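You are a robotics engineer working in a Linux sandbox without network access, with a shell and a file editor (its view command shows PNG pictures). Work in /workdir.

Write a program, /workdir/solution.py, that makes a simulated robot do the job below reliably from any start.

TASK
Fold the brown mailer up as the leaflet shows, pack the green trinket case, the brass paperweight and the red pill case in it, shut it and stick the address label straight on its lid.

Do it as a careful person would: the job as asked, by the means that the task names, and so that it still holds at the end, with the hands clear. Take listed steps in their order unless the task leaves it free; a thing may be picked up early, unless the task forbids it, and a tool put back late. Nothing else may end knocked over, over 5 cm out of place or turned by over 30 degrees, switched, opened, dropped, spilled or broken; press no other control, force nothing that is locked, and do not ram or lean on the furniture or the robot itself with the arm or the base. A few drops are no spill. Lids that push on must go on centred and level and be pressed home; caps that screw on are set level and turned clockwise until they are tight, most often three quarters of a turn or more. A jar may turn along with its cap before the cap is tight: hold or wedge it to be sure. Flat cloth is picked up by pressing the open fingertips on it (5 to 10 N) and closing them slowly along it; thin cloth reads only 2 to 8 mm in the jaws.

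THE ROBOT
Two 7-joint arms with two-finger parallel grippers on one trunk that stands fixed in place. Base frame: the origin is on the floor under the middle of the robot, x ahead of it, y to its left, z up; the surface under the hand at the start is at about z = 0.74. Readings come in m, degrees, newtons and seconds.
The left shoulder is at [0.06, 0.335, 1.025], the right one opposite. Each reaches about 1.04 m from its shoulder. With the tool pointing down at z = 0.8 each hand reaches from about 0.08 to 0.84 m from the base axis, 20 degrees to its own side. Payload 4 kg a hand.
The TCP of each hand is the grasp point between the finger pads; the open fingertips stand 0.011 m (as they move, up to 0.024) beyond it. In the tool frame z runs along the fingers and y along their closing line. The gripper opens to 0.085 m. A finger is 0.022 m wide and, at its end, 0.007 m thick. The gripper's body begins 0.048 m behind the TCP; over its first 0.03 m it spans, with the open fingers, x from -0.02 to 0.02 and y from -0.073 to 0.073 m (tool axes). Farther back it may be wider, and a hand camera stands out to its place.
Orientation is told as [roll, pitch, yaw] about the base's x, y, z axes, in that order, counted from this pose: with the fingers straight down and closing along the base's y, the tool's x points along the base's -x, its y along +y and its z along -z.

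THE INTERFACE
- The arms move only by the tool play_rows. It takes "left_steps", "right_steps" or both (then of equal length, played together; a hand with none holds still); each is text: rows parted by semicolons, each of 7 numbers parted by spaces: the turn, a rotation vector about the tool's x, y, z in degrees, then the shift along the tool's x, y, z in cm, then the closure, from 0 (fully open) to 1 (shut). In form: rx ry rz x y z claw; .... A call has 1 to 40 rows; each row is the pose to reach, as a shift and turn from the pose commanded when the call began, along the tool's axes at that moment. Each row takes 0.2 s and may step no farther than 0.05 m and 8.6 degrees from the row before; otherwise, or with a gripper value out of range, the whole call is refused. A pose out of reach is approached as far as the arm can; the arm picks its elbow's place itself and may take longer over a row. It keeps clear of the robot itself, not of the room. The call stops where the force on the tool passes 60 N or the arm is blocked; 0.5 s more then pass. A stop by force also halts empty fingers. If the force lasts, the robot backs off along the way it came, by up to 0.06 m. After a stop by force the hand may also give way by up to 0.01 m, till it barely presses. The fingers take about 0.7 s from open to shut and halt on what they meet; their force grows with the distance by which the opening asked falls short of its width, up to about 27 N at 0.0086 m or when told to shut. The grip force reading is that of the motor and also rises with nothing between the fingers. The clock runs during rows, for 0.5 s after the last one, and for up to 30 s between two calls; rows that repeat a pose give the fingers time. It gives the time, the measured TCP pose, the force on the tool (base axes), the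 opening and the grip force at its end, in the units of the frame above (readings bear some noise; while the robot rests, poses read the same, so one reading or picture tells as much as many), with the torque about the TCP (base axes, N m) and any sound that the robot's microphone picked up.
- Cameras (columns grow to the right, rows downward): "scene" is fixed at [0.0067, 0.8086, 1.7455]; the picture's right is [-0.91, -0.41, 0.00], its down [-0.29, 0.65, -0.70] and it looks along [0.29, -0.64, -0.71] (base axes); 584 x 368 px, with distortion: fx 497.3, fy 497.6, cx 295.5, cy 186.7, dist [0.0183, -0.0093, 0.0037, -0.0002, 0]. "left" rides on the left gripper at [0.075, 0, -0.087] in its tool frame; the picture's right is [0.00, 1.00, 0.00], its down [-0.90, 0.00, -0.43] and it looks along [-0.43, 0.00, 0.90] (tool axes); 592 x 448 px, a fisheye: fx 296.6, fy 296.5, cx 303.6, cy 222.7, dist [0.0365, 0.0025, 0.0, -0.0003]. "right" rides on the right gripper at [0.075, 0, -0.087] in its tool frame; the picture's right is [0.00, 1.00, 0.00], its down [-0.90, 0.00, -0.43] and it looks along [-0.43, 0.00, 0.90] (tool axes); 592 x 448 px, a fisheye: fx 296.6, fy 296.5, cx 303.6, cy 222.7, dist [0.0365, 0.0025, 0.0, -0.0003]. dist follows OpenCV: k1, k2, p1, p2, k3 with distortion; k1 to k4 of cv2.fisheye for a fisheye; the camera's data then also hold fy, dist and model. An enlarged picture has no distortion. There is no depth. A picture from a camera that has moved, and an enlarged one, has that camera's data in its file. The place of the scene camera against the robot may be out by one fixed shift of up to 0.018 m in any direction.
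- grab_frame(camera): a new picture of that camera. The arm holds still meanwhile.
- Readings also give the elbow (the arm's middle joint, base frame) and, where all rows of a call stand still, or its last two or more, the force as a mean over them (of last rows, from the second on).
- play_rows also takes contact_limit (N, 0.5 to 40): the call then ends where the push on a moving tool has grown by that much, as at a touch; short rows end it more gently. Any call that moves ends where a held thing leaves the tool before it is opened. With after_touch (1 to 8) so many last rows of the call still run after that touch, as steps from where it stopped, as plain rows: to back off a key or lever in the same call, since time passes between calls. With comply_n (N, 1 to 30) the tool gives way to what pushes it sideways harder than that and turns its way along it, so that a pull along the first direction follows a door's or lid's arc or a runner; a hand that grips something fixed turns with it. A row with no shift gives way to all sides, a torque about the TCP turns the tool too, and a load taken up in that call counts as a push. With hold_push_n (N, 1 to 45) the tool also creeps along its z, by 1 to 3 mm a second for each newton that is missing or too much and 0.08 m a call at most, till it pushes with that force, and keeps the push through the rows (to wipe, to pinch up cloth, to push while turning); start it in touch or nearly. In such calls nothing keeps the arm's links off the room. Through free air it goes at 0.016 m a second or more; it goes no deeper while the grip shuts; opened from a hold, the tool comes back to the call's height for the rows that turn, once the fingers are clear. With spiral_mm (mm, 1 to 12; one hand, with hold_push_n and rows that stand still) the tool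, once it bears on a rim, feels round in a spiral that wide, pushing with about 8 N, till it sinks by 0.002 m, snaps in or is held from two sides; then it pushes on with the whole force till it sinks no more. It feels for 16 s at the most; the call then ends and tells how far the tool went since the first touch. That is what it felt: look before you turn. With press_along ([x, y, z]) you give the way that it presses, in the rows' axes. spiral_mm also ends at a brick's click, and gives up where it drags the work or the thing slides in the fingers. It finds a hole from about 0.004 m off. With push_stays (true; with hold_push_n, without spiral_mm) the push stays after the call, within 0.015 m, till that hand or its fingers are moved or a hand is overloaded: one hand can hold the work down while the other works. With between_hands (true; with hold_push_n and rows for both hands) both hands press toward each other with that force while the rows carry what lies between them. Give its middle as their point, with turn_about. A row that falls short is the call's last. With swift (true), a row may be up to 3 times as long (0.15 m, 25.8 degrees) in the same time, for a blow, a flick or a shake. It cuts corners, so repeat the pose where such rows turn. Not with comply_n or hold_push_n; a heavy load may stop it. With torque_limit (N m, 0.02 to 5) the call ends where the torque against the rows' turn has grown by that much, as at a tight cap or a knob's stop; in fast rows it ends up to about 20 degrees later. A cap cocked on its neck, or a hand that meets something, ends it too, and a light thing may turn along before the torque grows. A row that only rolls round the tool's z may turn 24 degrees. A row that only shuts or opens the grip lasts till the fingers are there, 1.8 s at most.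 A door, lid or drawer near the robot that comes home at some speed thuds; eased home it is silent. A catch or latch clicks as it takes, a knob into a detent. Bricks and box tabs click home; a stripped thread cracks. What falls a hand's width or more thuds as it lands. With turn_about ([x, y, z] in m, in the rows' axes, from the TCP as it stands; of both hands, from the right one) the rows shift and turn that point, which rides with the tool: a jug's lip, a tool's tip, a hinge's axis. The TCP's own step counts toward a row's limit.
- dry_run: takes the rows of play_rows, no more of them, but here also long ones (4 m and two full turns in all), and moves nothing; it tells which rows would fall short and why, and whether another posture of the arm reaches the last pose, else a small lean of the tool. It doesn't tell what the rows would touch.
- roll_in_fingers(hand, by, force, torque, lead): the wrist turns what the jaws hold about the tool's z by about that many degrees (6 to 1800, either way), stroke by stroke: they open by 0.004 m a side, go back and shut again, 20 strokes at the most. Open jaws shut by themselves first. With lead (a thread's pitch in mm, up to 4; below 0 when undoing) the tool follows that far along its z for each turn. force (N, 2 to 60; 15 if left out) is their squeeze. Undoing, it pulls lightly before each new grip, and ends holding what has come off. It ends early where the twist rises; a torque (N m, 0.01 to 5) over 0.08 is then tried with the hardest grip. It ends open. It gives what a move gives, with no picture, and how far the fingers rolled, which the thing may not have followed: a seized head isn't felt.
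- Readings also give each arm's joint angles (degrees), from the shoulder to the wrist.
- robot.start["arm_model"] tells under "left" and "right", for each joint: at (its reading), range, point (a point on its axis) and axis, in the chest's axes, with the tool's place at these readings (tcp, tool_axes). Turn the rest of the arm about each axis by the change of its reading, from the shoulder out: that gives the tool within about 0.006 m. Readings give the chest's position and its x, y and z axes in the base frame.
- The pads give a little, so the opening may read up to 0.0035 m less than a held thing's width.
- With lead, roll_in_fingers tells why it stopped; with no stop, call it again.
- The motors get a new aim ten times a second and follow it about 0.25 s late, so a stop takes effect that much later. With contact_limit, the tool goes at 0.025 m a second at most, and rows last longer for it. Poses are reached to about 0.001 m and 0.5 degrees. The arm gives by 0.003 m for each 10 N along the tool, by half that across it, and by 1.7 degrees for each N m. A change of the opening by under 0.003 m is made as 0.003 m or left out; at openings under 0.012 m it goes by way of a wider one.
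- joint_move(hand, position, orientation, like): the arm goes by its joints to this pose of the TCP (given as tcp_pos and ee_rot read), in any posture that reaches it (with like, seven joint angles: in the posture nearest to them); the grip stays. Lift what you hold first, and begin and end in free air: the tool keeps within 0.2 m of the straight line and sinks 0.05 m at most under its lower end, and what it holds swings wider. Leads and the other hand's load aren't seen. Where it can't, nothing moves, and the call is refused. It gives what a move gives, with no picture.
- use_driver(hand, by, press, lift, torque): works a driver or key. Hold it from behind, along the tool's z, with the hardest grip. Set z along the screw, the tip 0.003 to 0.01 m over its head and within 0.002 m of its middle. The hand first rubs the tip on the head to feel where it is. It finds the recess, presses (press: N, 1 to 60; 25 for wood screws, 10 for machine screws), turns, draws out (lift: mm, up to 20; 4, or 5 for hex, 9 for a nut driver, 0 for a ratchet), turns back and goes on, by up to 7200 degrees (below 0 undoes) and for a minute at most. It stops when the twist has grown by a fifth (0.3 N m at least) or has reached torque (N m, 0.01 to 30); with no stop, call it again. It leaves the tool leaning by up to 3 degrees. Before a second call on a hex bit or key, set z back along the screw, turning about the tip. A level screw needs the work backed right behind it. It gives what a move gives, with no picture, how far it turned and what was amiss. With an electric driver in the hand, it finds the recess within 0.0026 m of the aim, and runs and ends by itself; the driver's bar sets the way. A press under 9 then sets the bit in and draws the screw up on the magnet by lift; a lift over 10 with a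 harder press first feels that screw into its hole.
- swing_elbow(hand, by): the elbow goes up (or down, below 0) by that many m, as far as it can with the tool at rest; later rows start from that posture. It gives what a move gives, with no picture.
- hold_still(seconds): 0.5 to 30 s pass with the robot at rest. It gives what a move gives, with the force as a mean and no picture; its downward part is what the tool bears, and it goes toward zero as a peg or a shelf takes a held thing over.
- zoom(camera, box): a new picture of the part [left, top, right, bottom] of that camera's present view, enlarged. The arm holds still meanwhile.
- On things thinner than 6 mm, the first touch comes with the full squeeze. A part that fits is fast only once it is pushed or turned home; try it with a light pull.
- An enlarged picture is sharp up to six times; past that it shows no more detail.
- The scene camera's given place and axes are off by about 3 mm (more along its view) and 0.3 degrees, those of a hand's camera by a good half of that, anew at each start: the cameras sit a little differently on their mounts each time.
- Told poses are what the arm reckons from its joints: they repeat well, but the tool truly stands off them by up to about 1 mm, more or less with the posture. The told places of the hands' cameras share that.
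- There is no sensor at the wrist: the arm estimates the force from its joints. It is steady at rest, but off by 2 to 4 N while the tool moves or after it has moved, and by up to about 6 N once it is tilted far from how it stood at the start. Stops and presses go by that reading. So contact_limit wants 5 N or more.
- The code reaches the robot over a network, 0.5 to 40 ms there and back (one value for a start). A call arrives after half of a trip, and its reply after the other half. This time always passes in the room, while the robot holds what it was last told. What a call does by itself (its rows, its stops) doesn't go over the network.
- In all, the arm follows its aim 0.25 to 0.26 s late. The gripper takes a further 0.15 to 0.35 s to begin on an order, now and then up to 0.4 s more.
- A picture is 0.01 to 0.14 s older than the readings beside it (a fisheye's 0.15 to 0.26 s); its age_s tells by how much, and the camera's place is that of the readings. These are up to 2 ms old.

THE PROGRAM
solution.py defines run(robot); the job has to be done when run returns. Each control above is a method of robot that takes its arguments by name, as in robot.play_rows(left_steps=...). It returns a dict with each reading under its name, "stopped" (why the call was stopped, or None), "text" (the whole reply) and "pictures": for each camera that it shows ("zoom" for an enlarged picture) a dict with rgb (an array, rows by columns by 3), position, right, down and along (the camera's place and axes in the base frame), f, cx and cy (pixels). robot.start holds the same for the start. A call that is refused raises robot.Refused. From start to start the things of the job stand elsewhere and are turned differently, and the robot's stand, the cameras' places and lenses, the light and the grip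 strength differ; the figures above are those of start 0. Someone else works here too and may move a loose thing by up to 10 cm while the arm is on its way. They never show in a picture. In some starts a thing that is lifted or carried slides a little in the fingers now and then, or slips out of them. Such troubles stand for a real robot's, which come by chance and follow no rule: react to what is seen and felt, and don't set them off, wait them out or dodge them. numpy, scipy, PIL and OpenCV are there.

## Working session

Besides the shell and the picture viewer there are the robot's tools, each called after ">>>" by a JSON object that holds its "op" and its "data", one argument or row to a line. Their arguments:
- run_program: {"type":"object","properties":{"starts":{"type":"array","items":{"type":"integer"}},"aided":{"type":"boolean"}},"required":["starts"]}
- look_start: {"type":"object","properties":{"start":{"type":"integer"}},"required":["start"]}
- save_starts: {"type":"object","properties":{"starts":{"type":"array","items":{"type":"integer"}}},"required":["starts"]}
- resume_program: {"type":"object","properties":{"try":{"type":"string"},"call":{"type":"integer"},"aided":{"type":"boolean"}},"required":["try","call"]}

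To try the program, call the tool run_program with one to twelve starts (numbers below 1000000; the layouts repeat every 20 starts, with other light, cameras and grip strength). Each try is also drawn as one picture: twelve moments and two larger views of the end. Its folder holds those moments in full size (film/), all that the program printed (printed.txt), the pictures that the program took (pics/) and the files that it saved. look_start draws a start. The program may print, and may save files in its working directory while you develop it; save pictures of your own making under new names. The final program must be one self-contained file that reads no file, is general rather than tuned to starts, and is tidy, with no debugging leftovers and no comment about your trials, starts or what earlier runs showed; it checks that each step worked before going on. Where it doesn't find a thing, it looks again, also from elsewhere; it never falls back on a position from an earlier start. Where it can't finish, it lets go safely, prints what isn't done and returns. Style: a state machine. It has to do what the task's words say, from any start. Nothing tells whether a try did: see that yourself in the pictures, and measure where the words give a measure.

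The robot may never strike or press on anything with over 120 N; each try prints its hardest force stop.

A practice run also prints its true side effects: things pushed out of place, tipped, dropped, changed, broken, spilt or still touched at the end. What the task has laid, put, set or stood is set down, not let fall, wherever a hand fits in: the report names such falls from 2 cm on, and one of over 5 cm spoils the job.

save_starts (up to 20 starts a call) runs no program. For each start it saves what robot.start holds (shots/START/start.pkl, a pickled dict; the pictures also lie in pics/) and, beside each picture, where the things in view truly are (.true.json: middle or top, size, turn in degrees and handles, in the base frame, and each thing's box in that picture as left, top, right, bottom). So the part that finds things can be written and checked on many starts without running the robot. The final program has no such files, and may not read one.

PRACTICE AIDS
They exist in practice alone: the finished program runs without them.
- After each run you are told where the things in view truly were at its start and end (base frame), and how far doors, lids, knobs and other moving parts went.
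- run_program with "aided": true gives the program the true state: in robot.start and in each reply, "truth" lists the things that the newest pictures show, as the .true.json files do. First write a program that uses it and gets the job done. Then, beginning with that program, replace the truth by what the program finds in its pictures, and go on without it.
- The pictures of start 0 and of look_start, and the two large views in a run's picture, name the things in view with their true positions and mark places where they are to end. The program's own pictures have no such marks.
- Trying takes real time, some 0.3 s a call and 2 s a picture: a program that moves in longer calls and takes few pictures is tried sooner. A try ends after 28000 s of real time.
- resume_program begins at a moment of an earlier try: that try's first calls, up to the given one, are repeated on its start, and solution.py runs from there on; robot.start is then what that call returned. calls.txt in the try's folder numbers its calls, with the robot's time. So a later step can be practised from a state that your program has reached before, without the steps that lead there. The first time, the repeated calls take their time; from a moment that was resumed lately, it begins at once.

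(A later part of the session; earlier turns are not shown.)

>>> {"op": "run_program", "data": {
  "starts": [22,24,5,27,29,30,32,33,35,77,38],
  "aided": true
}}

```text
start 22: the program ran to its end; ended at 674 s after 414 calls; force stops 0; side effects: none; picture: runs/035_start22/film.png
truly, at the start (base frame, m): brown mailer middle [0.436, 0.076, 0.741], turned -61.0 degrees; green trinket case middle [0.383, -0.179, 0.748], turned 96.0 degrees; brown mailer inside top [0.439, 0.078, 0.743], turned -61.0 degrees; brass paperweight middle [0.556, -0.254, 0.748], turned 69.0 degrees; red pill case middle [0.648, -0.172, 0.749], turned -112.0 degrees; address label middle [0.35, 0.4, 0.815], turned -94.0 degrees; brown mailer right inner wall middle [0.532, -0.095, 0.741], turned to 0.0 degrees (shut 90.0, open 0.0); brown mailer right wall top middle [0.517, -0.067, 0.741], turned to 0.0 degrees (shut 90.0, open 0.0); brown mailer right outer wall middle [0.501, -0.039, 0.741], turned to -0.0 degrees (shut 90.0, open 0.0); brown mailer right front ear middle [0.424, -0.074, 0.741], turned to -0.0 degrees (shut 90.0, open 0.0); brown mailer left back ear middle [0.448, 0.226, 0.741], turned to 0.0 degrees (shut 90.0, open 0.0); brown mailer left lid wing middle [0.528, 0.258, 0.741], turned to 0.0 degrees (shut 90.0, open 0.0); label dispenser middle [0.425, 0.395, 0.782], turned -94.0 degrees; brown mailer back wall middle [0.51, 0.118, 0.741], turned to -0.0 degrees (shut 90.0, open 0.0); brown mailer lid middle [0.583, 0.159, 0.741], turned to -0.0 degrees (shut 90.0, open 0.0); brown mailer left outer wall middle [0.371, 0.192, 0.741], turned to -0.0 degrees (shut 90.0, open 0.0)
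truly, at the end (base frame, m): brown mailer middle [0.515, -0.083, 0.741], turned -86.0 degrees; address label middle [0.518, -0.101, 0.799], turned -86.0 degrees; brown mailer right wall top middle [0.522, -0.183, 0.799], turned to 90.9 degrees (shut 90.0, open 0.0); brown mailer left wall top middle [0.509, 0.017, 0.8], turned to 85.4 degrees (shut 90.0, open 0.0); brown mailer right lid wing middle [0.522, -0.171, 0.776], turned to 100.5 degrees (shut 90.0, open 0.0); brown mailer lid middle [0.516, -0.083, 0.797], turned to 91.5 degrees (shut 90.0, open 0.0); brown mailer right inner wall middle [0.522, -0.179, 0.771], turned to 88.4 degrees (shut 90.0, open 0.0); brown mailer right outer wall middle [0.522, -0.186, 0.771], turned to 89.5 degrees (shut 90.0, open 0.0); brown mailer left outer wall middle [0.508, 0.021, 0.771], turned to 89.5 degrees (shut 90.0, open 0.0); brown mailer left lid wing middle [0.51, 0.005, 0.776], turned to 100.5 degrees (shut 90.0, open 0.0); brown mailer left inner wall middle [0.509, 0.014, 0.772], turned to 93.9 degrees (shut 90.0, open 0.0); brown mailer back wall middle [0.571, -0.079, 0.771], turned to 90.9 degrees (shut 90.0, open 0.0); brown mailer tuck flap middle [0.462, -0.086, 0.769], turned to 88.0 degrees (shut 90.0, open 0.0); brown mailer front wall middle [0.459, -0.086, 0.77], turned to 89.4 degrees (shut 90.0, open 0.0); label dispenser middle [0.425, 0.395, 0.782], turned -94.0 degrees; mailer leaflet middle [0.871, 0.097, 0.873], turned -101.0 degrees
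truly, parts that move: brown mailer right inner wall turns from 90 (shut) to 0 (open) degrees: 0 at the start, 0 to 126.9 on the way, 88.4 at the end; brown mailer right wall top turns from 90 (shut) to 0 (open) degrees: 0 at the start, 0 to 94.1 on the way, 90.9 at the end; brown mailer right outer wall turns from 90 (shut) to 0 (open) degrees: -0 at the start, -0 to 90.5 on the way, 89.5 at the end; brown mailer right front ear turns from 90 (shut) to 0 (open) degrees: -0 at the start, -73.7 to 149.1 on the way, 89.5 at the end; brown mailer left back ear turns from 90 (shut) to 0 (open) degrees: 0 at the start, -41.9 to 148.6 on the way, 89.5 at the end; brown mailer left lid wing turns from 90 (shut) to 0 (open) degrees: 0 at the start, 0 to 172 on the way, 100.5 at the end; brown mailer back wall turns from 90 (shut) to 0 (open) degrees: -0 at the start, -0 to 151.6 on the way, 90.9 at the end; brown mailer lid turns from 90 (shut) to 0 (open) degrees: -0 at the start, -16.5 to 91.5 on the way, 91.5 at the end
The mailer is packed and shut; the label lies 0.8 degrees askew.

start 24: the program ran to its end; ended at 686 s after 413 calls; force stops 0; side effects: none; picture: runs/035_start24/film.png
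truly, at the start (base frame, m): brown mailer middle [0.432, 0.124, 0.741], turned -81.0 degrees; green trinket case middle [0.651, -0.071, 0.748], turned -139.0 degrees; brown mailer inside top [0.436, 0.125, 0.743], turned -81.0 degrees; brass paperweight middle [0.337, -0.184, 0.748], turned -6.0 degrees; red pill case middle [0.502, -0.138, 0.749], turned -131.0 degrees; address label middle [0.354, 0.39, 0.815], turned -62.0 degrees; brown mailer left lid wing middle [0.581, 0.264, 0.741], turned to 0.0 degrees (shut 90.0, open 0.0); brown mailer left back ear middle [0.494, 0.261, 0.741], turned to 0.0 degrees (shut 90.0, open 0.0); label dispenser middle [0.42, 0.424, 0.782], turned -62.0 degrees; brown mailer right inner wall middle [0.464, -0.07, 0.741], turned to 0.0 degrees (shut 90.0, open 0.0); brown mailer left wall top middle [0.405, 0.287, 0.741], turned to 0.0 degrees (shut 90.0, open 0.0); brown mailer left inner wall middle [0.399, 0.318, 0.741], turned to 0.0 degrees (shut 90.0, open 0.0); brown mailer left outer wall middle [0.41, 0.255, 0.741], turned to -0.0 degrees (shut 90.0, open 0.0); brown mailer right wall top middle [0.459, -0.039, 0.741], turned to 0.0 degrees (shut 90.0, open 0.0); brown mailer right back ear middle [0.535, 0.015, 0.741], turned to 0.0 degrees (shut 90.0, open 0.0); brown mailer right outer wall middle [0.453, -0.007, 0.741], turned to -0.0 degrees (shut 90.0, open 0.0)
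truly, at the end (base frame, m): address label middle [0.512, -0.114, 0.799], turned -87.0 degrees; brown mailer lid middle [0.516, -0.091, 0.797], turned to 91.4 degrees (shut 90.0, open 0.0); brown mailer left wall top middle [0.51, 0.009, 0.8], turned to 89.6 degrees (shut 90.0, open 0.0); brown mailer right wall top middle [0.521, -0.191, 0.799], turned to 90.9 degrees (shut 90.0, open 0.0); brown mailer left lid wing middle [0.511, -0.003, 0.776], turned to 100.5 degrees (shut 90.0, open 0.0); brown mailer left inner wall middle [0.51, 0.005, 0.771], turned to 89.7 degrees (shut 90.0, open 0.0); brown mailer back wall middle [0.571, -0.088, 0.771], turned to 91.0 degrees (shut 90.0, open 0.0); brown mailer left outer wall middle [0.51, 0.012, 0.771], turned to 89.5 degrees (shut 90.0, open 0.0); brown mailer front wall middle [0.459, -0.094, 0.77], turned to 89.4 degrees (shut 90.0, open 0.0); brown mailer tuck flap middle [0.462, -0.094, 0.769], turned to 88.1 degrees (shut 90.0, open 0.0); brown mailer right outer wall middle [0.521, -0.195, 0.771], turned to 89.5 degrees (shut 90.0, open 0.0); brown mailer right lid wing middle [0.521, -0.179, 0.776], turned to 99.8 degrees (shut 90.0, open 0.0); brown mailer right inner wall middle [0.521, -0.187, 0.771], turned to 88.4 degrees (shut 90.0, open 0.0); mailer leaflet middle [0.859, 0.069, 0.873], turned -91.0 degrees
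truly, parts that move: brown mailer left lid wing turns from 90 (shut) to 0 (open) degrees: 0 at the start, 0 to 172 on the way, 100.5 at the end; brown mailer left back ear turns from 90 (shut) to 0 (open) degrees: 0 at the start, -41.4 to 148.2 on the way, 89.5 at the end; brown mailer right inner wall turns from 90 (shut) to 0 (open) degrees: 0 at the start, 0 to 134.4 on the way, 88.4 at the end; brown mailer left wall top turns from 90 (shut) to 0 (open) degrees: 0 at the start, 0 to 93.9 on the way, 89.6 at the end; brown mailer left inner wall turns from 90 (shut) to 0 (open) degrees: 0 at the start, 0 to 126.6 on the way, 89.7 at the end; brown mailer left outer wall turns from 90 (shut) to 0 (open) degrees: -0 at the start, -0.1 to 90.6 on the way, 89.5 at the end; brown mailer right wall top turns from 90 (shut) to 0 (open) degrees: 0 at the start, 0 to 93.9 on the way, 90.9 at the end; brown mailer right back ear turns from 90 (shut) to 0 (open) degrees: 0 at the start, -41.4 to 149.1 on the way, 89.5 at the end
The mailer is packed and shut; the label lies -0.8 degrees askew.

start 5: the program ran to its end; ended at 694 s after 438 calls; force stops 0; side effects: none; picture: runs/035_start5/film.png
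truly, at the start (base frame, m): brown mailer middle [0.472, -0.053, 0.741], turned -66.0 degrees; green trinket case middle [0.578, -0.313, 0.748], turned -72.0 degrees; brown mailer inside top [0.476, -0.051, 0.743], turned -66.0 degrees; brass paperweight middle [0.416, -0.333, 0.748], turned -119.0 degrees; red pill case middle [0.374, -0.231, 0.749], turned 150.0 degrees; address label middle [0.396, 0.278, 0.815], turned -77.0 degrees; brown mailer right inner wall middle [0.552, -0.233, 0.741], turned to 0.0 degrees (shut 90.0, open 0.0); brown mailer right wall top middle [0.539, -0.204, 0.741], turned to 0.0 degrees (shut 90.0, open 0.0); brown mailer right outer wall middle [0.526, -0.174, 0.741], turned to -0.0 degrees (shut 90.0, open 0.0); brown mailer right front ear middle [0.446, -0.201, 0.741], turned to -0.0 degrees (shut 90.0, open 0.0); brown mailer left front ear middle [0.345, 0.028, 0.741], turned to -0.0 degrees (shut 90.0, open 0.0); brown mailer right back ear middle [0.6, -0.133, 0.741], turned to 0.0 degrees (shut 90.0, open 0.0); brown mailer left outer wall middle [0.419, 0.068, 0.741], turned to -0.0 degrees (shut 90.0, open 0.0); brown mailer left wall top middle [0.406, 0.098, 0.741], turned to 0.0 degrees (shut 90.0, open 0.0); brown mailer left inner wall middle [0.393, 0.127, 0.741], turned to 0.0 degrees (shut 90.0, open 0.0); brown mailer front wall middle [0.394, -0.087, 0.741], turned to 0.0 degrees (shut 90.0, open 0.0)
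truly, at the end (base frame, m): address label middle [0.524, -0.093, 0.799], turned -84.0 degrees; brown mailer lid middle [0.528, -0.072, 0.797], turned to 91.5 degrees (shut 90.0, open 0.0); brown mailer left wall top middle [0.521, 0.028, 0.8], turned to 87.7 degrees (shut 90.0, open 0.0); brown mailer right wall top middle [0.533, -0.172, 0.8], turned to 89.3 degrees (shut 90.0, open 0.0); brown mailer left lid wing middle [0.523, 0.017, 0.776], turned to 100.2 degrees (shut 90.0, open 0.0); brown mailer left inner wall middle [0.522, 0.025, 0.771], turned to 91.6 degrees (shut 90.0, open 0.0); brown mailer back wall middle [0.583, -0.068, 0.771], turned to 90.9 degrees (shut 90.0, open 0.0); brown mailer left outer wall middle [0.521, 0.032, 0.771], turned to 89.5 degrees (shut 90.0, open 0.0); brown mailer front wall middle [0.47, -0.075, 0.77], turned to 89.5 degrees (shut 90.0, open 0.0); brown mailer tuck flap middle [0.473, -0.075, 0.769], turned to 88.0 degrees (shut 90.0, open 0.0); brown mailer right outer wall middle [0.533, -0.175, 0.771], turned to 89.5 degrees (shut 90.0, open 0.0); brown mailer right lid wing middle [0.533, -0.16, 0.776], turned to 100.2 degrees (shut 90.0, open 0.0); brown mailer right inner wall middle [0.532, -0.168, 0.771], turned to 90.0 degrees (shut 90.0, open 0.0); label dispenser middle [0.469, 0.295, 0.782], turned -77.0 degrees; mailer leaflet middle [0.948, -0.009, 0.873], turned -101.0 degrees
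truly, parts that move: brown mailer right inner wall turns from 90 (shut) to 0 (open) degrees: 0 at the start, 0 to 126.1 on the way, 90 at the end; brown mailer right wall top turns from 90 (shut) to 0 (open) degrees: 0 at the start, 0 to 92.7 on the way, 89.3 at the end; brown mailer right outer wall turns from 90 (shut) to 0 (open) degrees: -0 at the start, -0.1 to 90.6 on the way, 89.5 at the end; brown mailer right front ear turns from 90 (shut) to 0 (open) degrees: -0 at the start, -74.2 to 150.8 on the way, 89.5 at the end; brown mailer left front ear turns from 90 (shut) to 0 (open) degrees: -0 at the start, -74.2 to 151 on the way, 89.5 at the end; brown mailer right back ear turns from 90 (shut) to 0 (open) degrees: 0 at the start, -40.9 to 150.8 on the way, 89.5 at the end; brown mailer left outer wall turns from 90 (shut) to 0 (open) degrees: -0 at the start, -0.1 to 90.5 on the way, 89.5 at the end; brown mailer left wall top turns from 90 (shut) to 0 (open) degrees: 0 at the start, -0.1 to 91.9 on the way, 87.7 at the end
The mailer is packed and shut; the label lies 2.7 degrees askew.

start 27: the program ran to its end; ended at 704 s after 422 calls; force stops 0; side effects: none; picture: runs/035_start27/film.png
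truly, at the start (base frame, m): brown mailer middle [0.498, -0.06, 0.741], turned -53.0 degrees; green trinket case middle [0.715, -0.242, 0.748], turned 90.0 degrees; brown mailer inside top [0.501, -0.058, 0.743], turned -53.0 degrees; brass paperweight middle [0.496, -0.298, 0.748], turned -66.0 degrees; red pill case middle [0.388, -0.33, 0.749], turned 95.0 degrees; address label middle [0.611, 0.217, 0.815], turned -60.0 degrees; brown mailer right front ear middle [0.504, -0.211, 0.741], turned to -0.0 degrees (shut 90.0, open 0.0); brown mailer left back ear middle [0.491, 0.09, 0.741], turned to 0.0 degrees (shut 90.0, open 0.0); brown mailer back wall middle [0.566, -0.009, 0.741], turned to -0.0 degrees (shut 90.0, open 0.0); brown mailer left lid wing middle [0.567, 0.132, 0.741], turned to 0.0 degrees (shut 90.0, open 0.0); brown mailer lid middle [0.634, 0.041, 0.741], turned to -0.0 degrees (shut 90.0, open 0.0); brown mailer right inner wall middle [0.615, -0.218, 0.741], turned to 0.0 degrees (shut 90.0, open 0.0); brown mailer left outer wall middle [0.419, 0.046, 0.741], turned to -0.0 degrees (shut 90.0, open 0.0); brown mailer right wall top middle [0.596, -0.193, 0.741], turned to 0.0 degrees (shut 90.0, open 0.0); brown mailer left wall top middle [0.399, 0.072, 0.741], turned to 0.0 degrees (shut 90.0, open 0.0); brown mailer right outer wall middle [0.576, -0.167, 0.741], turned to -0.0 degrees (shut 90.0, open 0.0)
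truly, at the end (base frame, m): address label middle [0.522, -0.083, 0.799], turned -84.0 degrees; brown mailer lid middle [0.526, -0.062, 0.797], turned to 91.5 degrees (shut 90.0, open 0.0); brown mailer left wall top middle [0.519, 0.038, 0.8], turned to 89.5 degrees (shut 90.0, open 0.0); brown mailer right wall top middle [0.532, -0.162, 0.8], turned to 89.2 degrees (shut 90.0, open 0.0); brown mailer left lid wing middle [0.52, 0.026, 0.776], turned to 100.2 degrees (shut 90.0, open 0.0); brown mailer left inner wall middle [0.519, 0.034, 0.771], turned to 89.8 degrees (shut 90.0, open 0.0); brown mailer back wall middle [0.581, -0.059, 0.771], turned to 90.9 degrees (shut 90.0, open 0.0); brown mailer left outer wall middle [0.519, 0.041, 0.771], turned to 89.5 degrees (shut 90.0, open 0.0); brown mailer tuck flap middle [0.472, -0.066, 0.769], turned to 88.1 degrees (shut 90.0, open 0.0); brown mailer front wall middle [0.469, -0.066, 0.77], turned to 89.5 degrees (shut 90.0, open 0.0); brown mailer right outer wall middle [0.532, -0.166, 0.771], turned to 89.5 degrees (shut 90.0, open 0.0); brown mailer right lid wing middle [0.532, -0.151, 0.776], turned to 99.1 degrees (shut 90.0, open 0.0); brown mailer right inner wall middle [0.532, -0.159, 0.771], turned to 90.1 degrees (shut 90.0, open 0.0); label dispenser middle [0.675, 0.255, 0.782], turned -60.0 degrees; mailer leaflet middle [0.913, 0.125, 0.873], turned -91.0 degrees
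truly, parts that move: brown mailer right front ear turns from 90 (shut) to 0 (open) degrees: -0 at the start, -73.7 to 149 on the way, 89.5 at the end; brown mailer left back ear turns from 90 (shut) to 0 (open) degrees: 0 at the start, -41.4 to 149.5 on the way, 89.5 at the end; brown mailer back wall turns from 90 (shut) to 0 (open) degrees: -0 at the start, -0 to 151.4 on the way, 90.9 at the end; brown mailer left lid wing turns from 90 (shut) to 0 (open) degrees: 0 at the start, 0 to 172 on the way, 100.2 at the end; brown mailer lid turns from 90 (shut) to 0 (open) degrees: -0 at the start, -17.2 to 91.5 on the way, 91.5 at the end; brown mailer right inner wall turns from 90 (shut) to 0 (open) degrees: 0 at the start, 0 to 129.4 on the way, 90.1 at the end; brown mailer left outer wall turns from 90 (shut) to 0 (open) degrees: -0 at the start, -0.1 to 90.5 on the way, 89.5 at the end; brown mailer right wall top turns from 90 (shut) to 0 (open) degrees: 0 at the start, 0 to 92.7 on the way, 89.2 at the end
The mailer is packed and shut; the label lies 1.3 degrees askew.

start 29: the program ran to its end; ended at 707 s after 439 calls; force stops 0; side effects: none; picture: runs/035_start29/film.png
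truly, at the start (base frame, m): brown mailer middle [0.556, 0.016, 0.741], turned -83.0 degrees; green trinket case middle [0.613, -0.249, 0.748], turned 177.0 degrees; brown mailer inside top [0.56, 0.016, 0.743], turned -83.0 degrees; brass paperweight middle [0.493, -0.382, 0.748], turned 173.0 degrees; red pill case middle [0.401, -0.332, 0.749], turned -101.0 degrees; address label middle [0.634, 0.314, 0.815], turned -105.0 degrees; brown mailer left outer wall middle [0.539, 0.147, 0.741], turned to -0.0 degrees (shut 90.0, open 0.0); brown mailer left front ear middle [0.457, 0.129, 0.741], turned to -0.0 degrees (shut 90.0, open 0.0); brown mailer left wall top middle [0.535, 0.179, 0.741], turned to 0.0 degrees (shut 90.0, open 0.0); brown mailer left back ear middle [0.624, 0.15, 0.741], turned to 0.0 degrees (shut 90.0, open 0.0); brown mailer front wall middle [0.472, 0.005, 0.741], turned to 0.0 degrees (shut 90.0, open 0.0); brown mailer left inner wall middle [0.531, 0.211, 0.741], turned to 0.0 degrees (shut 90.0, open 0.0); brown mailer back wall middle [0.641, 0.026, 0.741], turned to -0.0 degrees (shut 90.0, open 0.0); brown mailer left lid wing middle [0.711, 0.15, 0.741], turned to 0.0 degrees (shut 90.0, open 0.0); brown mailer lid middle [0.724, 0.037, 0.741], turned to -0.0 degrees (shut 90.0, open 0.0); brown mailer right outer wall middle [0.573, -0.116, 0.741], turned to -0.0 degrees (shut 90.0, open 0.0)
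truly, at the end (base frame, m): brown mailer middle [0.517, -0.083, 0.741], turned -87.0 degrees; address label middle [0.519, -0.102, 0.799], turned -87.0 degrees; brown mailer right wall top middle [0.523, -0.184, 0.799], turned to 90.6 degrees (shut 90.0, open 0.0); brown mailer left wall top middle [0.511, 0.017, 0.8], turned to 86.2 degrees (shut 90.0, open 0.0); brown mailer right lid wing middle [0.523, -0.172, 0.776], turned to 100.1 degrees (shut 90.0, open 0.0); brown mailer lid middle [0.518, -0.083, 0.797], turned to 91.5 degrees (shut 90.0, open 0.0); brown mailer right inner wall middle [0.522, -0.18, 0.771], turned to 88.7 degrees (shut 90.0, open 0.0); brown mailer right outer wall middle [0.523, -0.187, 0.771], turned to 89.5 degrees (shut 90.0, open 0.0); brown mailer left outer wall middle [0.511, 0.02, 0.771], turned to 89.5 degrees (shut 90.0, open 0.0); brown mailer left lid wing middle [0.512, 0.005, 0.776], turned to 99.6 degrees (shut 90.0, open 0.0); brown mailer left inner wall middle [0.511, 0.013, 0.771], turned to 93.0 degrees (shut 90.0, open 0.0); brown mailer back wall middle [0.573, -0.08, 0.771], turned to 90.9 degrees (shut 90.0, open 0.0); brown mailer front wall middle [0.46, -0.087, 0.77], turned to 89.4 degrees (shut 90.0, open 0.0); brown mailer tuck flap middle [0.463, -0.087, 0.769], turned to 88.0 degrees (shut 90.0, open 0.0); label dispenser middle [0.706, 0.295, 0.782], turned -105.0 degrees
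truly, parts that move: brown mailer left outer wall turns from 90 (shut) to 0 (open) degrees: -0 at the start, -0.1 to 90.5 on the way, 89.5 at the end; brown mailer left front ear turns from 90 (shut) to 0 (open) degrees: -0 at the start, -73.3 to 150.9 on the way, 89.5 at the end; brown mailer left wall top turns from 90 (shut) to 0 (open) degrees: 0 at the start, 0 to 90.3 on the way, 86.2 at the end; brown mailer left back ear turns from 90 (shut) to 0 (open) degrees: 0 at the start, -41.5 to 148.7 on the way, 89.5 at the end; brown mailer front wall turns from 90 (shut) to 0 (open) degrees: 0 at the start, 0 to 159.4 on the way, 89.4 at the end; brown mailer left inner wall turns from 90 (shut) to 0 (open) degrees: 0 at the start, 0 to 127.3 on the way, 93 at the end; brown mailer back wall turns from 90 (shut) to 0 (open) degrees: -0 at the start, -0 to 151.5 on the way, 90.9 at the end; brown mailer left lid wing turns from 90 (shut) to 0 (open) degrees: 0 at the start, 0 to 172 on the way, 99.6 at the end
The mailer is packed and shut; the label lies 0.3 degrees askew.

start 30: the program ran to its end; ended at 751 s after 466 calls; force stops 0; side effects: none; picture: runs/035_start30/film.png
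truly, at the start (base frame, m): brown mailer middle [0.538, -0.006, 0.741], turned -101.0 degrees; green trinket case middle [0.665, -0.27, 0.748], turned -66.0 degrees; brown mailer inside top [0.542, -0.007, 0.743], turned -101.0 degrees; brass paperweight middle [0.525, -0.457, 0.748], turned -92.0 degrees; red pill case middle [0.476, -0.336, 0.749], turned -20.0 degrees; address label middle [0.642, 0.188, 0.815], turned -64.0 degrees; brown mailer front wall middle [0.455, 0.01, 0.741], turned to 0.0 degrees (shut 90.0, open 0.0); brown mailer left front ear middle [0.479, 0.132, 0.741], turned to -0.0 degrees (shut 90.0, open 0.0); brown mailer right front ear middle [0.432, -0.113, 0.741], turned to -0.0 degrees (shut 90.0, open 0.0); brown mailer right inner wall middle [0.501, -0.199, 0.741], turned to 0.0 degrees (shut 90.0, open 0.0); brown mailer right wall top middle [0.507, -0.168, 0.741], turned to 0.0 degrees (shut 90.0, open 0.0); brown mailer left outer wall middle [0.564, 0.124, 0.741], turned to -0.0 degrees (shut 90.0, open 0.0); brown mailer right outer wall middle [0.513, -0.136, 0.741], turned to -0.0 degrees (shut 90.0, open 0.0); brown mailer left wall top middle [0.57, 0.156, 0.741], turned to 0.0 degrees (shut 90.0, open 0.0); brown mailer right back ear middle [0.597, -0.145, 0.741], turned to 0.0 degrees (shut 90.0, open 0.0); brown mailer left inner wall middle [0.576, 0.187, 0.741], turned to 0.0 degrees (shut 90.0, open 0.0)
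truly, at the end (base frame, m): address label middle [0.53, -0.067, 0.799], turned -84.0 degrees; brown mailer lid middle [0.53, -0.045, 0.797], turned to 91.5 degrees (shut 90.0, open 0.0); brown mailer left wall top middle [0.521, 0.055, 0.8], turned to 86.6 degrees (shut 90.0, open 0.0); brown mailer right wall top middle [0.537, -0.145, 0.799], turned to 90.6 degrees (shut 90.0, open 0.0); brown mailer left lid wing middle [0.523, 0.043, 0.776], turned to 100.1 degrees (shut 90.0, open 0.0); brown mailer left inner wall middle [0.522, 0.051, 0.771], turned to 92.7 degrees (shut 90.0, open 0.0); brown mailer back wall middle [0.585, -0.041, 0.771], turned to 90.9 degrees (shut 90.0, open 0.0); brown mailer left outer wall middle [0.521, 0.058, 0.771], turned to 89.5 degrees (shut 90.0, open 0.0); brown mailer tuck flap middle [0.475, -0.049, 0.769], turned to 88.0 degrees (shut 90.0, open 0.0); brown mailer front wall middle [0.472, -0.049, 0.77], turned to 89.5 degrees (shut 90.0, open 0.0); brown mailer right outer wall middle [0.537, -0.148, 0.771], turned to 89.5 degrees (shut 90.0, open 0.0); brown mailer right lid wing middle [0.536, -0.133, 0.776], turned to 100.4 degrees (shut 90.0, open 0.0); brown mailer right inner wall middle [0.537, -0.141, 0.771], turned to 88.7 degrees (shut 90.0, open 0.0); label dispenser middle [0.709, 0.221, 0.782], turned -64.0 degrees
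truly, parts that move: brown mailer front wall turns from 90 (shut) to 0 (open) degrees: 0 at the start, -0.1 to 159.5 on the way, 89.5 at the end; brown mailer left front ear turns from 90 (shut) to 0 (open) degrees: -0 at the start, -73.4 to 151.4 on the way, 89.5 at the end; brown mailer right front ear turns from 90 (shut) to 0 (open) degrees: -0 at the start, -73.4 to 151.6 on the way, 89.5 at the end; brown mailer right inner wall turns from 90 (shut) to 0 (open) degrees: 0 at the start, 0 to 127.7 on the way, 88.7 at the end; brown mailer right wall top turns from 90 (shut) to 0 (open) degrees: 0 at the start, 0 to 93.8 on the way, 90.6 at the end; brown mailer left outer wall turns from 90 (shut) to 0 (open) degrees: -0 at the start, -0.1 to 90.5 on the way, 89.5 at the end; brown mailer right outer wall turns from 90 (shut) to 0 (open) degrees: -0 at the start, -0.1 to 90.5 on the way, 89.5 at the end; brown mailer left wall top turns from 90 (shut) to 0 (open) degrees: 0 at the start, 0 to 90.7 on the way, 86.6 at the end
The mailer is packed and shut; the label lies 1.1 degrees askew.

start 32: the program ran to its end; ended at 696 s after 440 calls; force stops 0; side effects: none; picture: runs/035_start32/film.png
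truly, at the start (base frame, m): brown mailer middle [0.473, -0.004, 0.741], turned -103.0 degrees; green trinket case middle [0.748, -0.225, 0.748], turned 125.0 degrees; brown mailer inside top [0.477, -0.005, 0.743], turned -103.0 degrees; brass paperweight middle [0.552, -0.42, 0.748], turned 144.0 degrees; red pill case middle [0.379, -0.263, 0.749], turned 3.0 degrees; address label middle [0.642, 0.205, 0.815], turned -120.0 degrees; brown mailer front wall middle [0.39, 0.016, 0.741], turned to 0.0 degrees (shut 90.0, open 0.0); brown mailer right inner wall middle [0.428, -0.195, 0.741], turned to 0.0 degrees (shut 90.0, open 0.0); brown mailer left front ear middle [0.42, 0.137, 0.741], turned to -0.0 degrees (shut 90.0, open 0.0); brown mailer right wall top middle [0.435, -0.164, 0.741], turned to 0.0 degrees (shut 90.0, open 0.0); brown mailer right back ear middle [0.526, -0.145, 0.741], turned to 0.0 degrees (shut 90.0, open 0.0); brown mailer right outer wall middle [0.442, -0.133, 0.741], turned to -0.0 degrees (shut 90.0, open 0.0); brown mailer right front ear middle [0.362, -0.106, 0.741], turned to -0.0 degrees (shut 90.0, open 0.0); brown mailer left outer wall middle [0.503, 0.125, 0.741], turned to -0.0 degrees (shut 90.0, open 0.0); brown mailer left wall top middle [0.511, 0.157, 0.741], turned to 0.0 degrees (shut 90.0, open 0.0); brown mailer right lid wing middle [0.613, -0.153, 0.741], turned to 0.0 degrees (shut 90.0, open 0.0)
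truly, at the end (base frame, m): brown mailer middle [0.524, -0.056, 0.741], turned -86.0 degrees; address label middle [0.525, -0.075, 0.799], turned -86.0 degrees; brown mailer right wall top middle [0.531, -0.156, 0.8], turned to 86.9 degrees (shut 90.0, open 0.0); brown mailer left wall top middle [0.517, 0.044, 0.8], turned to 87.6 degrees (shut 90.0, open 0.0); brown mailer right lid wing middle [0.531, -0.144, 0.776], turned to 100.0 degrees (shut 90.0, open 0.0); brown mailer lid middle [0.525, -0.056, 0.797], turned to 91.5 degrees (shut 90.0, open 0.0); brown mailer right inner wall middle [0.531, -0.153, 0.771], turned to 92.4 degrees (shut 90.0, open 0.0); brown mailer right outer wall middle [0.532, -0.16, 0.771], turned to 89.5 degrees (shut 90.0, open 0.0); brown mailer left outer wall middle [0.517, 0.047, 0.771], turned to 89.5 degrees (shut 90.0, open 0.0); brown mailer left lid wing middle [0.518, 0.032, 0.776], turned to 100.2 degrees (shut 90.0, open 0.0); brown mailer left inner wall middle [0.517, 0.04, 0.771], turned to 91.7 degrees (shut 90.0, open 0.0); brown mailer back wall middle [0.58, -0.052, 0.771], turned to 90.9 degrees (shut 90.0, open 0.0); brown mailer tuck flap middle [0.47, -0.06, 0.769], turned to 88.0 degrees (shut 90.0, open 0.0); brown mailer front wall middle [0.467, -0.06, 0.77], turned to 89.4 degrees (shut 90.0, open 0.0); label dispenser middle [0.707, 0.168, 0.782], turned -120.0 degrees
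truly, parts that move: brown mailer front wall turns from 90 (shut) to 0 (open) degrees: 0 at the start, 0 to 159.4 on the way, 89.4 at the end; brown mailer right inner wall turns from 90 (shut) to 0 (open) degrees: 0 at the start, 0 to 128 on the way, 92.4 at the end; brown mailer left front ear turns from 90 (shut) to 0 (open) degrees: -0 at the start, -73.3 to 149.3 on the way, 89.5 at the end; brown mailer right wall top turns from 90 (shut) to 0 (open) degrees: 0 at the start, 0 to 88.3 on the way, 86.9 at the end; brown mailer right back ear turns from 90 (shut) to 0 (open) degrees: 0 at the start, -40.7 to 148.7 on the way, 89.5 at the end; brown mailer right outer wall turns from 90 (shut) to 0 (open) degrees: -0 at the start, -0 to 90.5 on the way, 89.5 at the end; brown mailer right front ear turns from 90 (shut) to 0 (open) degrees: -0 at the start, -73.3 to 149.2 on the way, 89.5 at the end; brown mailer left outer wall turns from 90 (shut) to 0 (open) degrees: -0 at the start, -0.1 to 90.5 on the way, 89.5 at the end
The mailer is packed and shut; the label lies -0.1 degrees askew.

start 33: the program ran to its end; ended at 709 s after 440 calls; force stops 0; side effects: none; picture: runs/035_start33/film.png
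truly, at the start (base frame, m): brown mailer middle [0.565, 0.031, 0.741], turned -83.0 degrees; green trinket case middle [0.709, -0.298, 0.748], turned -13.0 degrees; brown mailer inside top [0.569, 0.032, 0.743], turned -83.0 degrees; brass paperweight middle [0.616, -0.246, 0.748], turned 73.0 degrees; red pill case middle [0.436, -0.376, 0.749], turned 5.0 degrees; address label middle [0.605, 0.348, 0.815], turned -113.0 degrees; brown mailer left outer wall middle [0.55, 0.163, 0.741], turned to -0.0 degrees (shut 90.0, open 0.0); brown mailer left wall top middle [0.546, 0.195, 0.741], turned to 0.0 degrees (shut 90.0, open 0.0); brown mailer left front ear middle [0.467, 0.146, 0.741], turned to -0.0 degrees (shut 90.0, open 0.0); brown mailer left inner wall middle [0.543, 0.227, 0.741], turned to 0.0 degrees (shut 90.0, open 0.0); brown mailer left back ear middle [0.634, 0.165, 0.741], turned to 0.0 degrees (shut 90.0, open 0.0); brown mailer front wall middle [0.481, 0.022, 0.741], turned to 0.0 degrees (shut 90.0, open 0.0); brown mailer back wall middle [0.65, 0.041, 0.741], turned to -0.0 degrees (shut 90.0, open 0.0); label dispenser middle [0.674, 0.319, 0.782], turned -113.0 degrees; brown mailer left lid wing middle [0.721, 0.164, 0.741], turned to 0.0 degrees (shut 90.0, open 0.0); brown mailer right inner wall middle [0.588, -0.164, 0.741], turned to 0.0 degrees (shut 90.0, open 0.0)
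truly, at the end (base frame, m): brown mailer middle [0.515, -0.083, 0.741], turned -85.0 degrees; address label middle [0.518, -0.102, 0.799], turned -86.0 degrees; brown mailer right wall top middle [0.523, -0.183, 0.799], turned to 90.7 degrees (shut 90.0, open 0.0); brown mailer left wall top middle [0.507, 0.017, 0.8], turned to 79.7 degrees (shut 90.0, open 0.0); brown mailer right lid wing middle [0.523, -0.171, 0.776], turned to 100.4 degrees (shut 90.0, open 0.0); brown mailer lid middle [0.516, -0.083, 0.797], turned to 91.5 degrees (shut 90.0, open 0.0); brown mailer right inner wall middle [0.523, -0.179, 0.771], turned to 88.6 degrees (shut 90.0, open 0.0); brown mailer right outer wall middle [0.523, -0.186, 0.771], turned to 89.5 degrees (shut 90.0, open 0.0); brown mailer left outer wall middle [0.507, 0.02, 0.771], turned to 89.6 degrees (shut 90.0, open 0.0); brown mailer left lid wing middle [0.508, 0.005, 0.776], turned to 100.7 degrees (shut 90.0, open 0.0); brown mailer left inner wall middle [0.507, 0.013, 0.772], turned to 99.4 degrees (shut 90.0, open 0.0); brown mailer back wall middle [0.571, -0.079, 0.771], turned to 90.9 degrees (shut 90.0, open 0.0); brown mailer front wall middle [0.458, -0.088, 0.77], turned to 89.4 degrees (shut 90.0, open 0.0); brown mailer tuck flap middle [0.461, -0.087, 0.769], turned to 88.1 degrees (shut 90.0, open 0.0); label dispenser middle [0.674, 0.319, 0.782], turned -113.0 degrees
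truly, parts that move: brown mailer left outer wall turns from 90 (shut) to 0 (open) degrees: -0 at the start, -0.1 to 90.5 on the way, 89.6 at the end; brown mailer left wall top turns from 90 (shut) to 0 (open) degrees: 0 at the start, -0.1 to 83.5 on the way, 79.7 at the end; brown mailer left front ear turns from 90 (shut) to 0 (open) degrees: -0 at the start, -75 to 152.9 on the way, 89.5 at the end; brown mailer left inner wall turns from 90 (shut) to 0 (open) degrees: 0 at the start, 0 to 129 on the way, 99.4 at the end; brown mailer left back ear turns from 90 (shut) to 0 (open) degrees: 0 at the start, -42.5 to 149 on the way, 89.5 at the end; brown mailer front wall turns from 90 (shut) to 0 (open) degrees: 0 at the start, 0 to 159.9 on the way, 89.4 at the end; brown mailer back wall turns from 90 (shut) to 0 (open) degrees: -0 at the start, -0 to 151.8 on the way, 90.9 at the end; brown mailer left lid wing turns from 90 (shut) to 0 (open) degrees: 0 at the start, 0 to 172 on the way, 100.7 at the end
The mailer is packed and shut; the label lies 0.4 degrees askew.

start 35: the program ran to its end; ended at 697 s after 421 calls; force stops 0; side effects: none; picture: runs/035_start35/film.png
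truly, at the start (base frame, m): brown mailer middle [0.482, 0.016, 0.741], turned -90.0 degrees; green trinket case middle [0.529, -0.37, 0.748], turned -73.0 degrees; brown mailer inside top [0.486, 0.016, 0.743], turned -90.0 degrees; brass paperweight middle [0.67, -0.165, 0.748], turned -21.0 degrees; red pill case middle [0.391, -0.294, 0.749], turned -93.0 degrees; address label middle [0.564, 0.278, 0.815], turned -63.0 degrees; brown mailer right inner wall middle [0.48, -0.181, 0.741], turned to 0.0 degrees (shut 90.0, open 0.0); brown mailer right wall top middle [0.481, -0.149, 0.741], turned to 0.0 degrees (shut 90.0, open 0.0); brown mailer left outer wall middle [0.482, 0.148, 0.741], turned to -0.0 degrees (shut 90.0, open 0.0); brown mailer right outer wall middle [0.481, -0.117, 0.741], turned to -0.0 degrees (shut 90.0, open 0.0); brown mailer left front ear middle [0.398, 0.141, 0.741], turned to -0.0 degrees (shut 90.0, open 0.0); brown mailer front wall middle [0.396, 0.016, 0.741], turned to 0.0 degrees (shut 90.0, open 0.0); brown mailer left wall top middle [0.482, 0.181, 0.741], turned to 0.0 degrees (shut 90.0, open 0.0); brown mailer right back ear middle [0.565, -0.109, 0.741], turned to 0.0 degrees (shut 90.0, open 0.0); brown mailer left back ear middle [0.566, 0.14, 0.741], turned to 0.0 degrees (shut 90.0, open 0.0); brown mailer back wall middle [0.567, 0.016, 0.741], turned to -0.0 degrees (shut 90.0, open 0.0)
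truly, at the end (base frame, m): address label middle [0.519, -0.095, 0.799], turned -84.0 degrees; brown mailer lid middle [0.523, -0.073, 0.797], turned to 91.5 degrees (shut 90.0, open 0.0); brown mailer left wall top middle [0.515, 0.027, 0.8], turned to 77.4 degrees (shut 90.0, open 0.0); brown mailer right wall top middle [0.529, -0.173, 0.8], turned to 88.8 degrees (shut 90.0, open 0.0); brown mailer left lid wing middle [0.517, 0.015, 0.776], turned to 100.3 degrees (shut 90.0, open 0.0); brown mailer left inner wall middle [0.516, 0.024, 0.772], turned to 101.7 degrees (shut 90.0, open 0.0); brown mailer back wall middle [0.578, -0.069, 0.771], turned to 90.9 degrees (shut 90.0, open 0.0); brown mailer left outer wall middle [0.515, 0.031, 0.771], turned to 89.7 degrees (shut 90.0, open 0.0); brown mailer tuck flap middle [0.468, -0.076, 0.769], turned to 88.0 degrees (shut 90.0, open 0.0); brown mailer front wall middle [0.465, -0.076, 0.77], turned to 89.4 degrees (shut 90.0, open 0.0); brown mailer left front ear middle [0.484, 0.025, 0.769], turned to 89.5 degrees (shut 90.0, open 0.0); brown mailer right outer wall middle [0.529, -0.176, 0.771], turned to 89.5 degrees (shut 90.0, open 0.0); brown mailer right lid wing middle [0.529, -0.161, 0.776], turned to 100.5 degrees (shut 90.0, open 0.0); brown mailer right inner wall middle [0.529, -0.169, 0.771], turned to 90.4 degrees (shut 90.0, open 0.0); mailer leaflet middle [0.902, -0.121, 0.873], turned -101.0 degrees; label dispenser middle [0.631, 0.312, 0.782], turned -63.0 degrees
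truly, parts that move: brown mailer right inner wall turns from 90 (shut) to 0 (open) degrees: 0 at the start, 0 to 125.9 on the way, 90.4 at the end; brown mailer right wall top turns from 90 (shut) to 0 (open) degrees: 0 at the start, 0 to 92.4 on the way, 88.8 at the end; brown mailer left outer wall turns from 90 (shut) to 0 (open) degrees: -0 at the start, -0.1 to 90.5 on the way, 89.7 at the end; brown mailer right outer wall turns from 90 (shut) to 0 (open) degrees: -0 at the start, -0 to 90.5 on the way, 89.5 at the end; brown mailer left front ear turns from 90 (shut) to 0 (open) degrees: -0 at the start, -74.4 to 151.5 on the way, 89.5 at the end; brown mailer front wall turns from 90 (shut) to 0 (open) degrees: 0 at the start, 0 to 159.8 on the way, 89.4 at the end; brown mailer left wall top turns from 90 (shut) to 0 (open) degrees: 0 at the start, 0 to 81.8 on the way, 77.4 at the end; brown mailer right back ear turns from 90 (shut) to 0 (open) degrees: 0 at the start, -41.3 to 149.2 on the way, 89.5 at the end
The mailer is packed and shut; the label lies 2.3 degrees askew.

start 77: the program ran to its end; ended at 730 s after 440 calls; force stops 0; side effects: none; picture: runs/035_start77/film.png
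truly, at the start (base frame, m): brown mailer middle [0.465, -0.03, 0.741], turned -80.0 degrees; green trinket case middle [0.428, -0.292, 0.748], turned 169.0 degrees; brown mailer inside top [0.469, -0.029, 0.743], turned -80.0 degrees; brass paperweight middle [0.452, -0.435, 0.748], turned 36.0 degrees; red pill case middle [0.613, -0.27, 0.749], turned -16.0 degrees; address label middle [0.355, 0.284, 0.815], turned -108.0 degrees; brown mailer left outer wall middle [0.442, 0.1, 0.741], turned to -0.0 degrees (shut 90.0, open 0.0); brown mailer left wall top middle [0.436, 0.132, 0.741], turned to 0.0 degrees (shut 90.0, open 0.0); brown mailer left inner wall middle [0.43, 0.163, 0.741], turned to 0.0 degrees (shut 90.0, open 0.0); label dispenser middle [0.426, 0.261, 0.782], turned -108.0 degrees; brown mailer left back ear middle [0.526, 0.108, 0.741], turned to 0.0 degrees (shut 90.0, open 0.0); brown mailer left front ear middle [0.36, 0.078, 0.741], turned to -0.0 degrees (shut 90.0, open 0.0); brown mailer right inner wall middle [0.5, -0.224, 0.741], turned to 0.0 degrees (shut 90.0, open 0.0); brown mailer right wall top middle [0.494, -0.192, 0.741], turned to 0.0 degrees (shut 90.0, open 0.0); brown mailer back wall middle [0.55, -0.015, 0.741], turned to -0.0 degrees (shut 90.0, open 0.0); brown mailer front wall middle [0.381, -0.045, 0.741], turned to 0.0 degrees (shut 90.0, open 0.0)
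truly, at the end (base frame, m): brown mailer middle [0.523, -0.062, 0.741], turned -86.0 degrees; address label middle [0.522, -0.08, 0.799], turned -85.0 degrees; brown mailer right wall top middle [0.53, -0.161, 0.799], turned to 90.7 degrees (shut 90.0, open 0.0); brown mailer left wall top middle [0.515, 0.038, 0.8], turned to 85.6 degrees (shut 90.0, open 0.0); brown mailer right lid wing middle [0.53, -0.149, 0.776], turned to 100.3 degrees (shut 90.0, open 0.0); brown mailer lid middle [0.523, -0.062, 0.797], turned to 91.5 degrees (shut 90.0, open 0.0); brown mailer right inner wall middle [0.53, -0.158, 0.771], turned to 88.6 degrees (shut 90.0, open 0.0); brown mailer right outer wall middle [0.531, -0.165, 0.771], turned to 89.5 degrees (shut 90.0, open 0.0); brown mailer left outer wall middle [0.515, 0.042, 0.771], turned to 89.5 degrees (shut 90.0, open 0.0); brown mailer left lid wing middle [0.517, 0.026, 0.776], turned to 100.4 degrees (shut 90.0, open 0.0); brown mailer left inner wall middle [0.515, 0.035, 0.772], turned to 93.6 degrees (shut 90.0, open 0.0); brown mailer back wall middle [0.579, -0.057, 0.771], turned to 91.0 degrees (shut 90.0, open 0.0); brown mailer front wall middle [0.466, -0.066, 0.77], turned to 89.5 degrees (shut 90.0, open 0.0); brown mailer tuck flap middle [0.469, -0.066, 0.769], turned to 88.1 degrees (shut 90.0, open 0.0); label dispenser middle [0.426, 0.261, 0.782], turned -108.0 degrees; mailer leaflet middle [0.897, -0.075, 0.873], turned -104.0 degrees
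truly, parts that move: brown mailer left outer wall turns from 90 (shut) to 0 (open) degrees: -0 at the start, -0.1 to 90.5 on the way, 89.5 at the end; brown mailer left wall top turns from 90 (shut) to 0 (open) degrees: 0 at the start, 0 to 89.6 on the way, 85.6 at the end; brown mailer left inner wall turns from 90 (shut) to 0 (open) degrees: 0 at the start, 0 to 127.9 on the way, 93.6 at the end; brown mailer left back ear turns from 90 (shut) to 0 (open) degrees: 0 at the start, -42.7 to 149 on the way, 89.5 at the end; brown mailer left front ear turns from 90 (shut) to 0 (open) degrees: -0 at the start, -73.2 to 150.6 on the way, 89.5 at the end; brown mailer right inner wall turns from 90 (shut) to 0 (open) degrees: 0 at the start, 0 to 127.8 on the way, 88.6 at the end; brown mailer right wall top turns from 90 (shut) to 0 (open) degrees: 0 at the start, 0 to 93.8 on the way, 90.7 at the end; brown mailer back wall turns from 90 (shut) to 0 (open) degrees: -0 at the start, -0.1 to 151.8 on the way, 91 at the end
The mailer is packed and shut; the label lies 0.8 degrees askew.

start 38: the program ran to its end; ended at 663 s after 410 calls; force stops 0; side effects: none; picture: runs/035_start38/film.png
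truly, at the start (base frame, m): brown mailer middle [0.475, 0.024, 0.741], turned -68.0 degrees; green trinket case middle [0.379, -0.287, 0.748], turned -149.0 degrees; brown mailer inside top [0.479, 0.026, 0.743], turned -68.0 degrees; brass paperweight middle [0.534, -0.294, 0.748], turned -129.0 degrees; red pill case middle [0.712, -0.218, 0.749], turned 133.0 degrees; address label middle [0.646, 0.291, 0.815], turned -83.0 degrees; brown mailer left back ear middle [0.506, 0.172, 0.741], turned to 0.0 degrees (shut 90.0, open 0.0); brown mailer left lid wing middle [0.59, 0.193, 0.741], turned to 0.0 degrees (shut 90.0, open 0.0); brown mailer back wall middle [0.555, 0.057, 0.741], turned to -0.0 degrees (shut 90.0, open 0.0); brown mailer left outer wall middle [0.425, 0.147, 0.741], turned to -0.0 degrees (shut 90.0, open 0.0); brown mailer left wall top middle [0.413, 0.177, 0.741], turned to 0.0 degrees (shut 90.0, open 0.0); brown mailer lid middle [0.632, 0.088, 0.741], turned to -0.0 degrees (shut 90.0, open 0.0); brown mailer left inner wall middle [0.401, 0.206, 0.741], turned to 0.0 degrees (shut 90.0, open 0.0); brown mailer right inner wall middle [0.55, -0.158, 0.741], turned to 0.0 degrees (shut 90.0, open 0.0); brown mailer left front ear middle [0.35, 0.108, 0.741], turned to -0.0 degrees (shut 90.0, open 0.0); brown mailer right front ear middle [0.445, -0.123, 0.741], turned to -0.0 degrees (shut 90.0, open 0.0)
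truly, at the end (base frame, m): brown mailer middle [0.513, -0.08, 0.741], turned -86.0 degrees; address label middle [0.515, -0.099, 0.799], turned -86.0 degrees; brown mailer right wall top middle [0.52, -0.18, 0.799], turned to 90.9 degrees (shut 90.0, open 0.0); brown mailer left wall top middle [0.506, 0.02, 0.8], turned to 90.2 degrees (shut 90.0, open 0.0); brown mailer right lid wing middle [0.52, -0.168, 0.776], turned to 100.1 degrees (shut 90.0, open 0.0); brown mailer lid middle [0.514, -0.08, 0.797], turned to 91.5 degrees (shut 90.0, open 0.0); brown mailer right inner wall middle [0.52, -0.176, 0.771], turned to 88.4 degrees (shut 90.0, open 0.0); brown mailer right outer wall middle [0.52, -0.183, 0.771], turned to 89.5 degrees (shut 90.0, open 0.0); brown mailer left outer wall middle [0.506, 0.024, 0.771], turned to 89.5 degrees (shut 90.0, open 0.0); brown mailer left lid wing middle [0.508, 0.008, 0.776], turned to 100.5 degrees (shut 90.0, open 0.0); brown mailer left inner wall middle [0.506, 0.016, 0.771], turned to 89.1 degrees (shut 90.0, open 0.0); brown mailer back wall middle [0.569, -0.076, 0.771], turned to 90.9 degrees (shut 90.0, open 0.0); brown mailer front wall middle [0.456, -0.084, 0.77], turned to 89.4 degrees (shut 90.0, open 0.0); brown mailer tuck flap middle [0.459, -0.083, 0.769], turned to 88.0 degrees (shut 90.0, open 0.0); label dispenser middle [0.719, 0.3, 0.782], turned -83.0 degrees
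truly, parts that move: brown mailer left back ear turns from 90 (shut) to 0 (open) degrees: 0 at the start, -41.2 to 150.6 on the way, 89.5 at the end; brown mailer left lid wing turns from 90 (shut) to 0 (open) degrees: 0 at the start, 0 to 172 on the way, 100.5 at the end; brown mailer back wall turns from 90 (shut) to 0 (open) degrees: -0 at the start, -0 to 151.5 on the way, 90.9 at the end; brown mailer left outer wall turns from 90 (shut) to 0 (open) degrees: -0 at the start, -0.1 to 90.5 on the way, 89.5 at the end; brown mailer left wall top turns from 90 (shut) to 0 (open) degrees: 0 at the start, 0 to 94 on the way, 90.2 at the end; brown mailer lid turns from 90 (shut) to 0 (open) degrees: -0 at the start, -17.5 to 91.5 on the way, 91.5 at the end; brown mailer left inner wall turns from 90 (shut) to 0 (open) degrees: 0 at the start, 0 to 128.4 on the way, 89.1 at the end; brown mailer right inner wall turns from 90 (shut) to 0 (open) degrees: 0 at the start, 0 to 127.5 on the way, 88.4 at the end
The mailer is packed and shut; the label lies 1.1 degrees askew.
```

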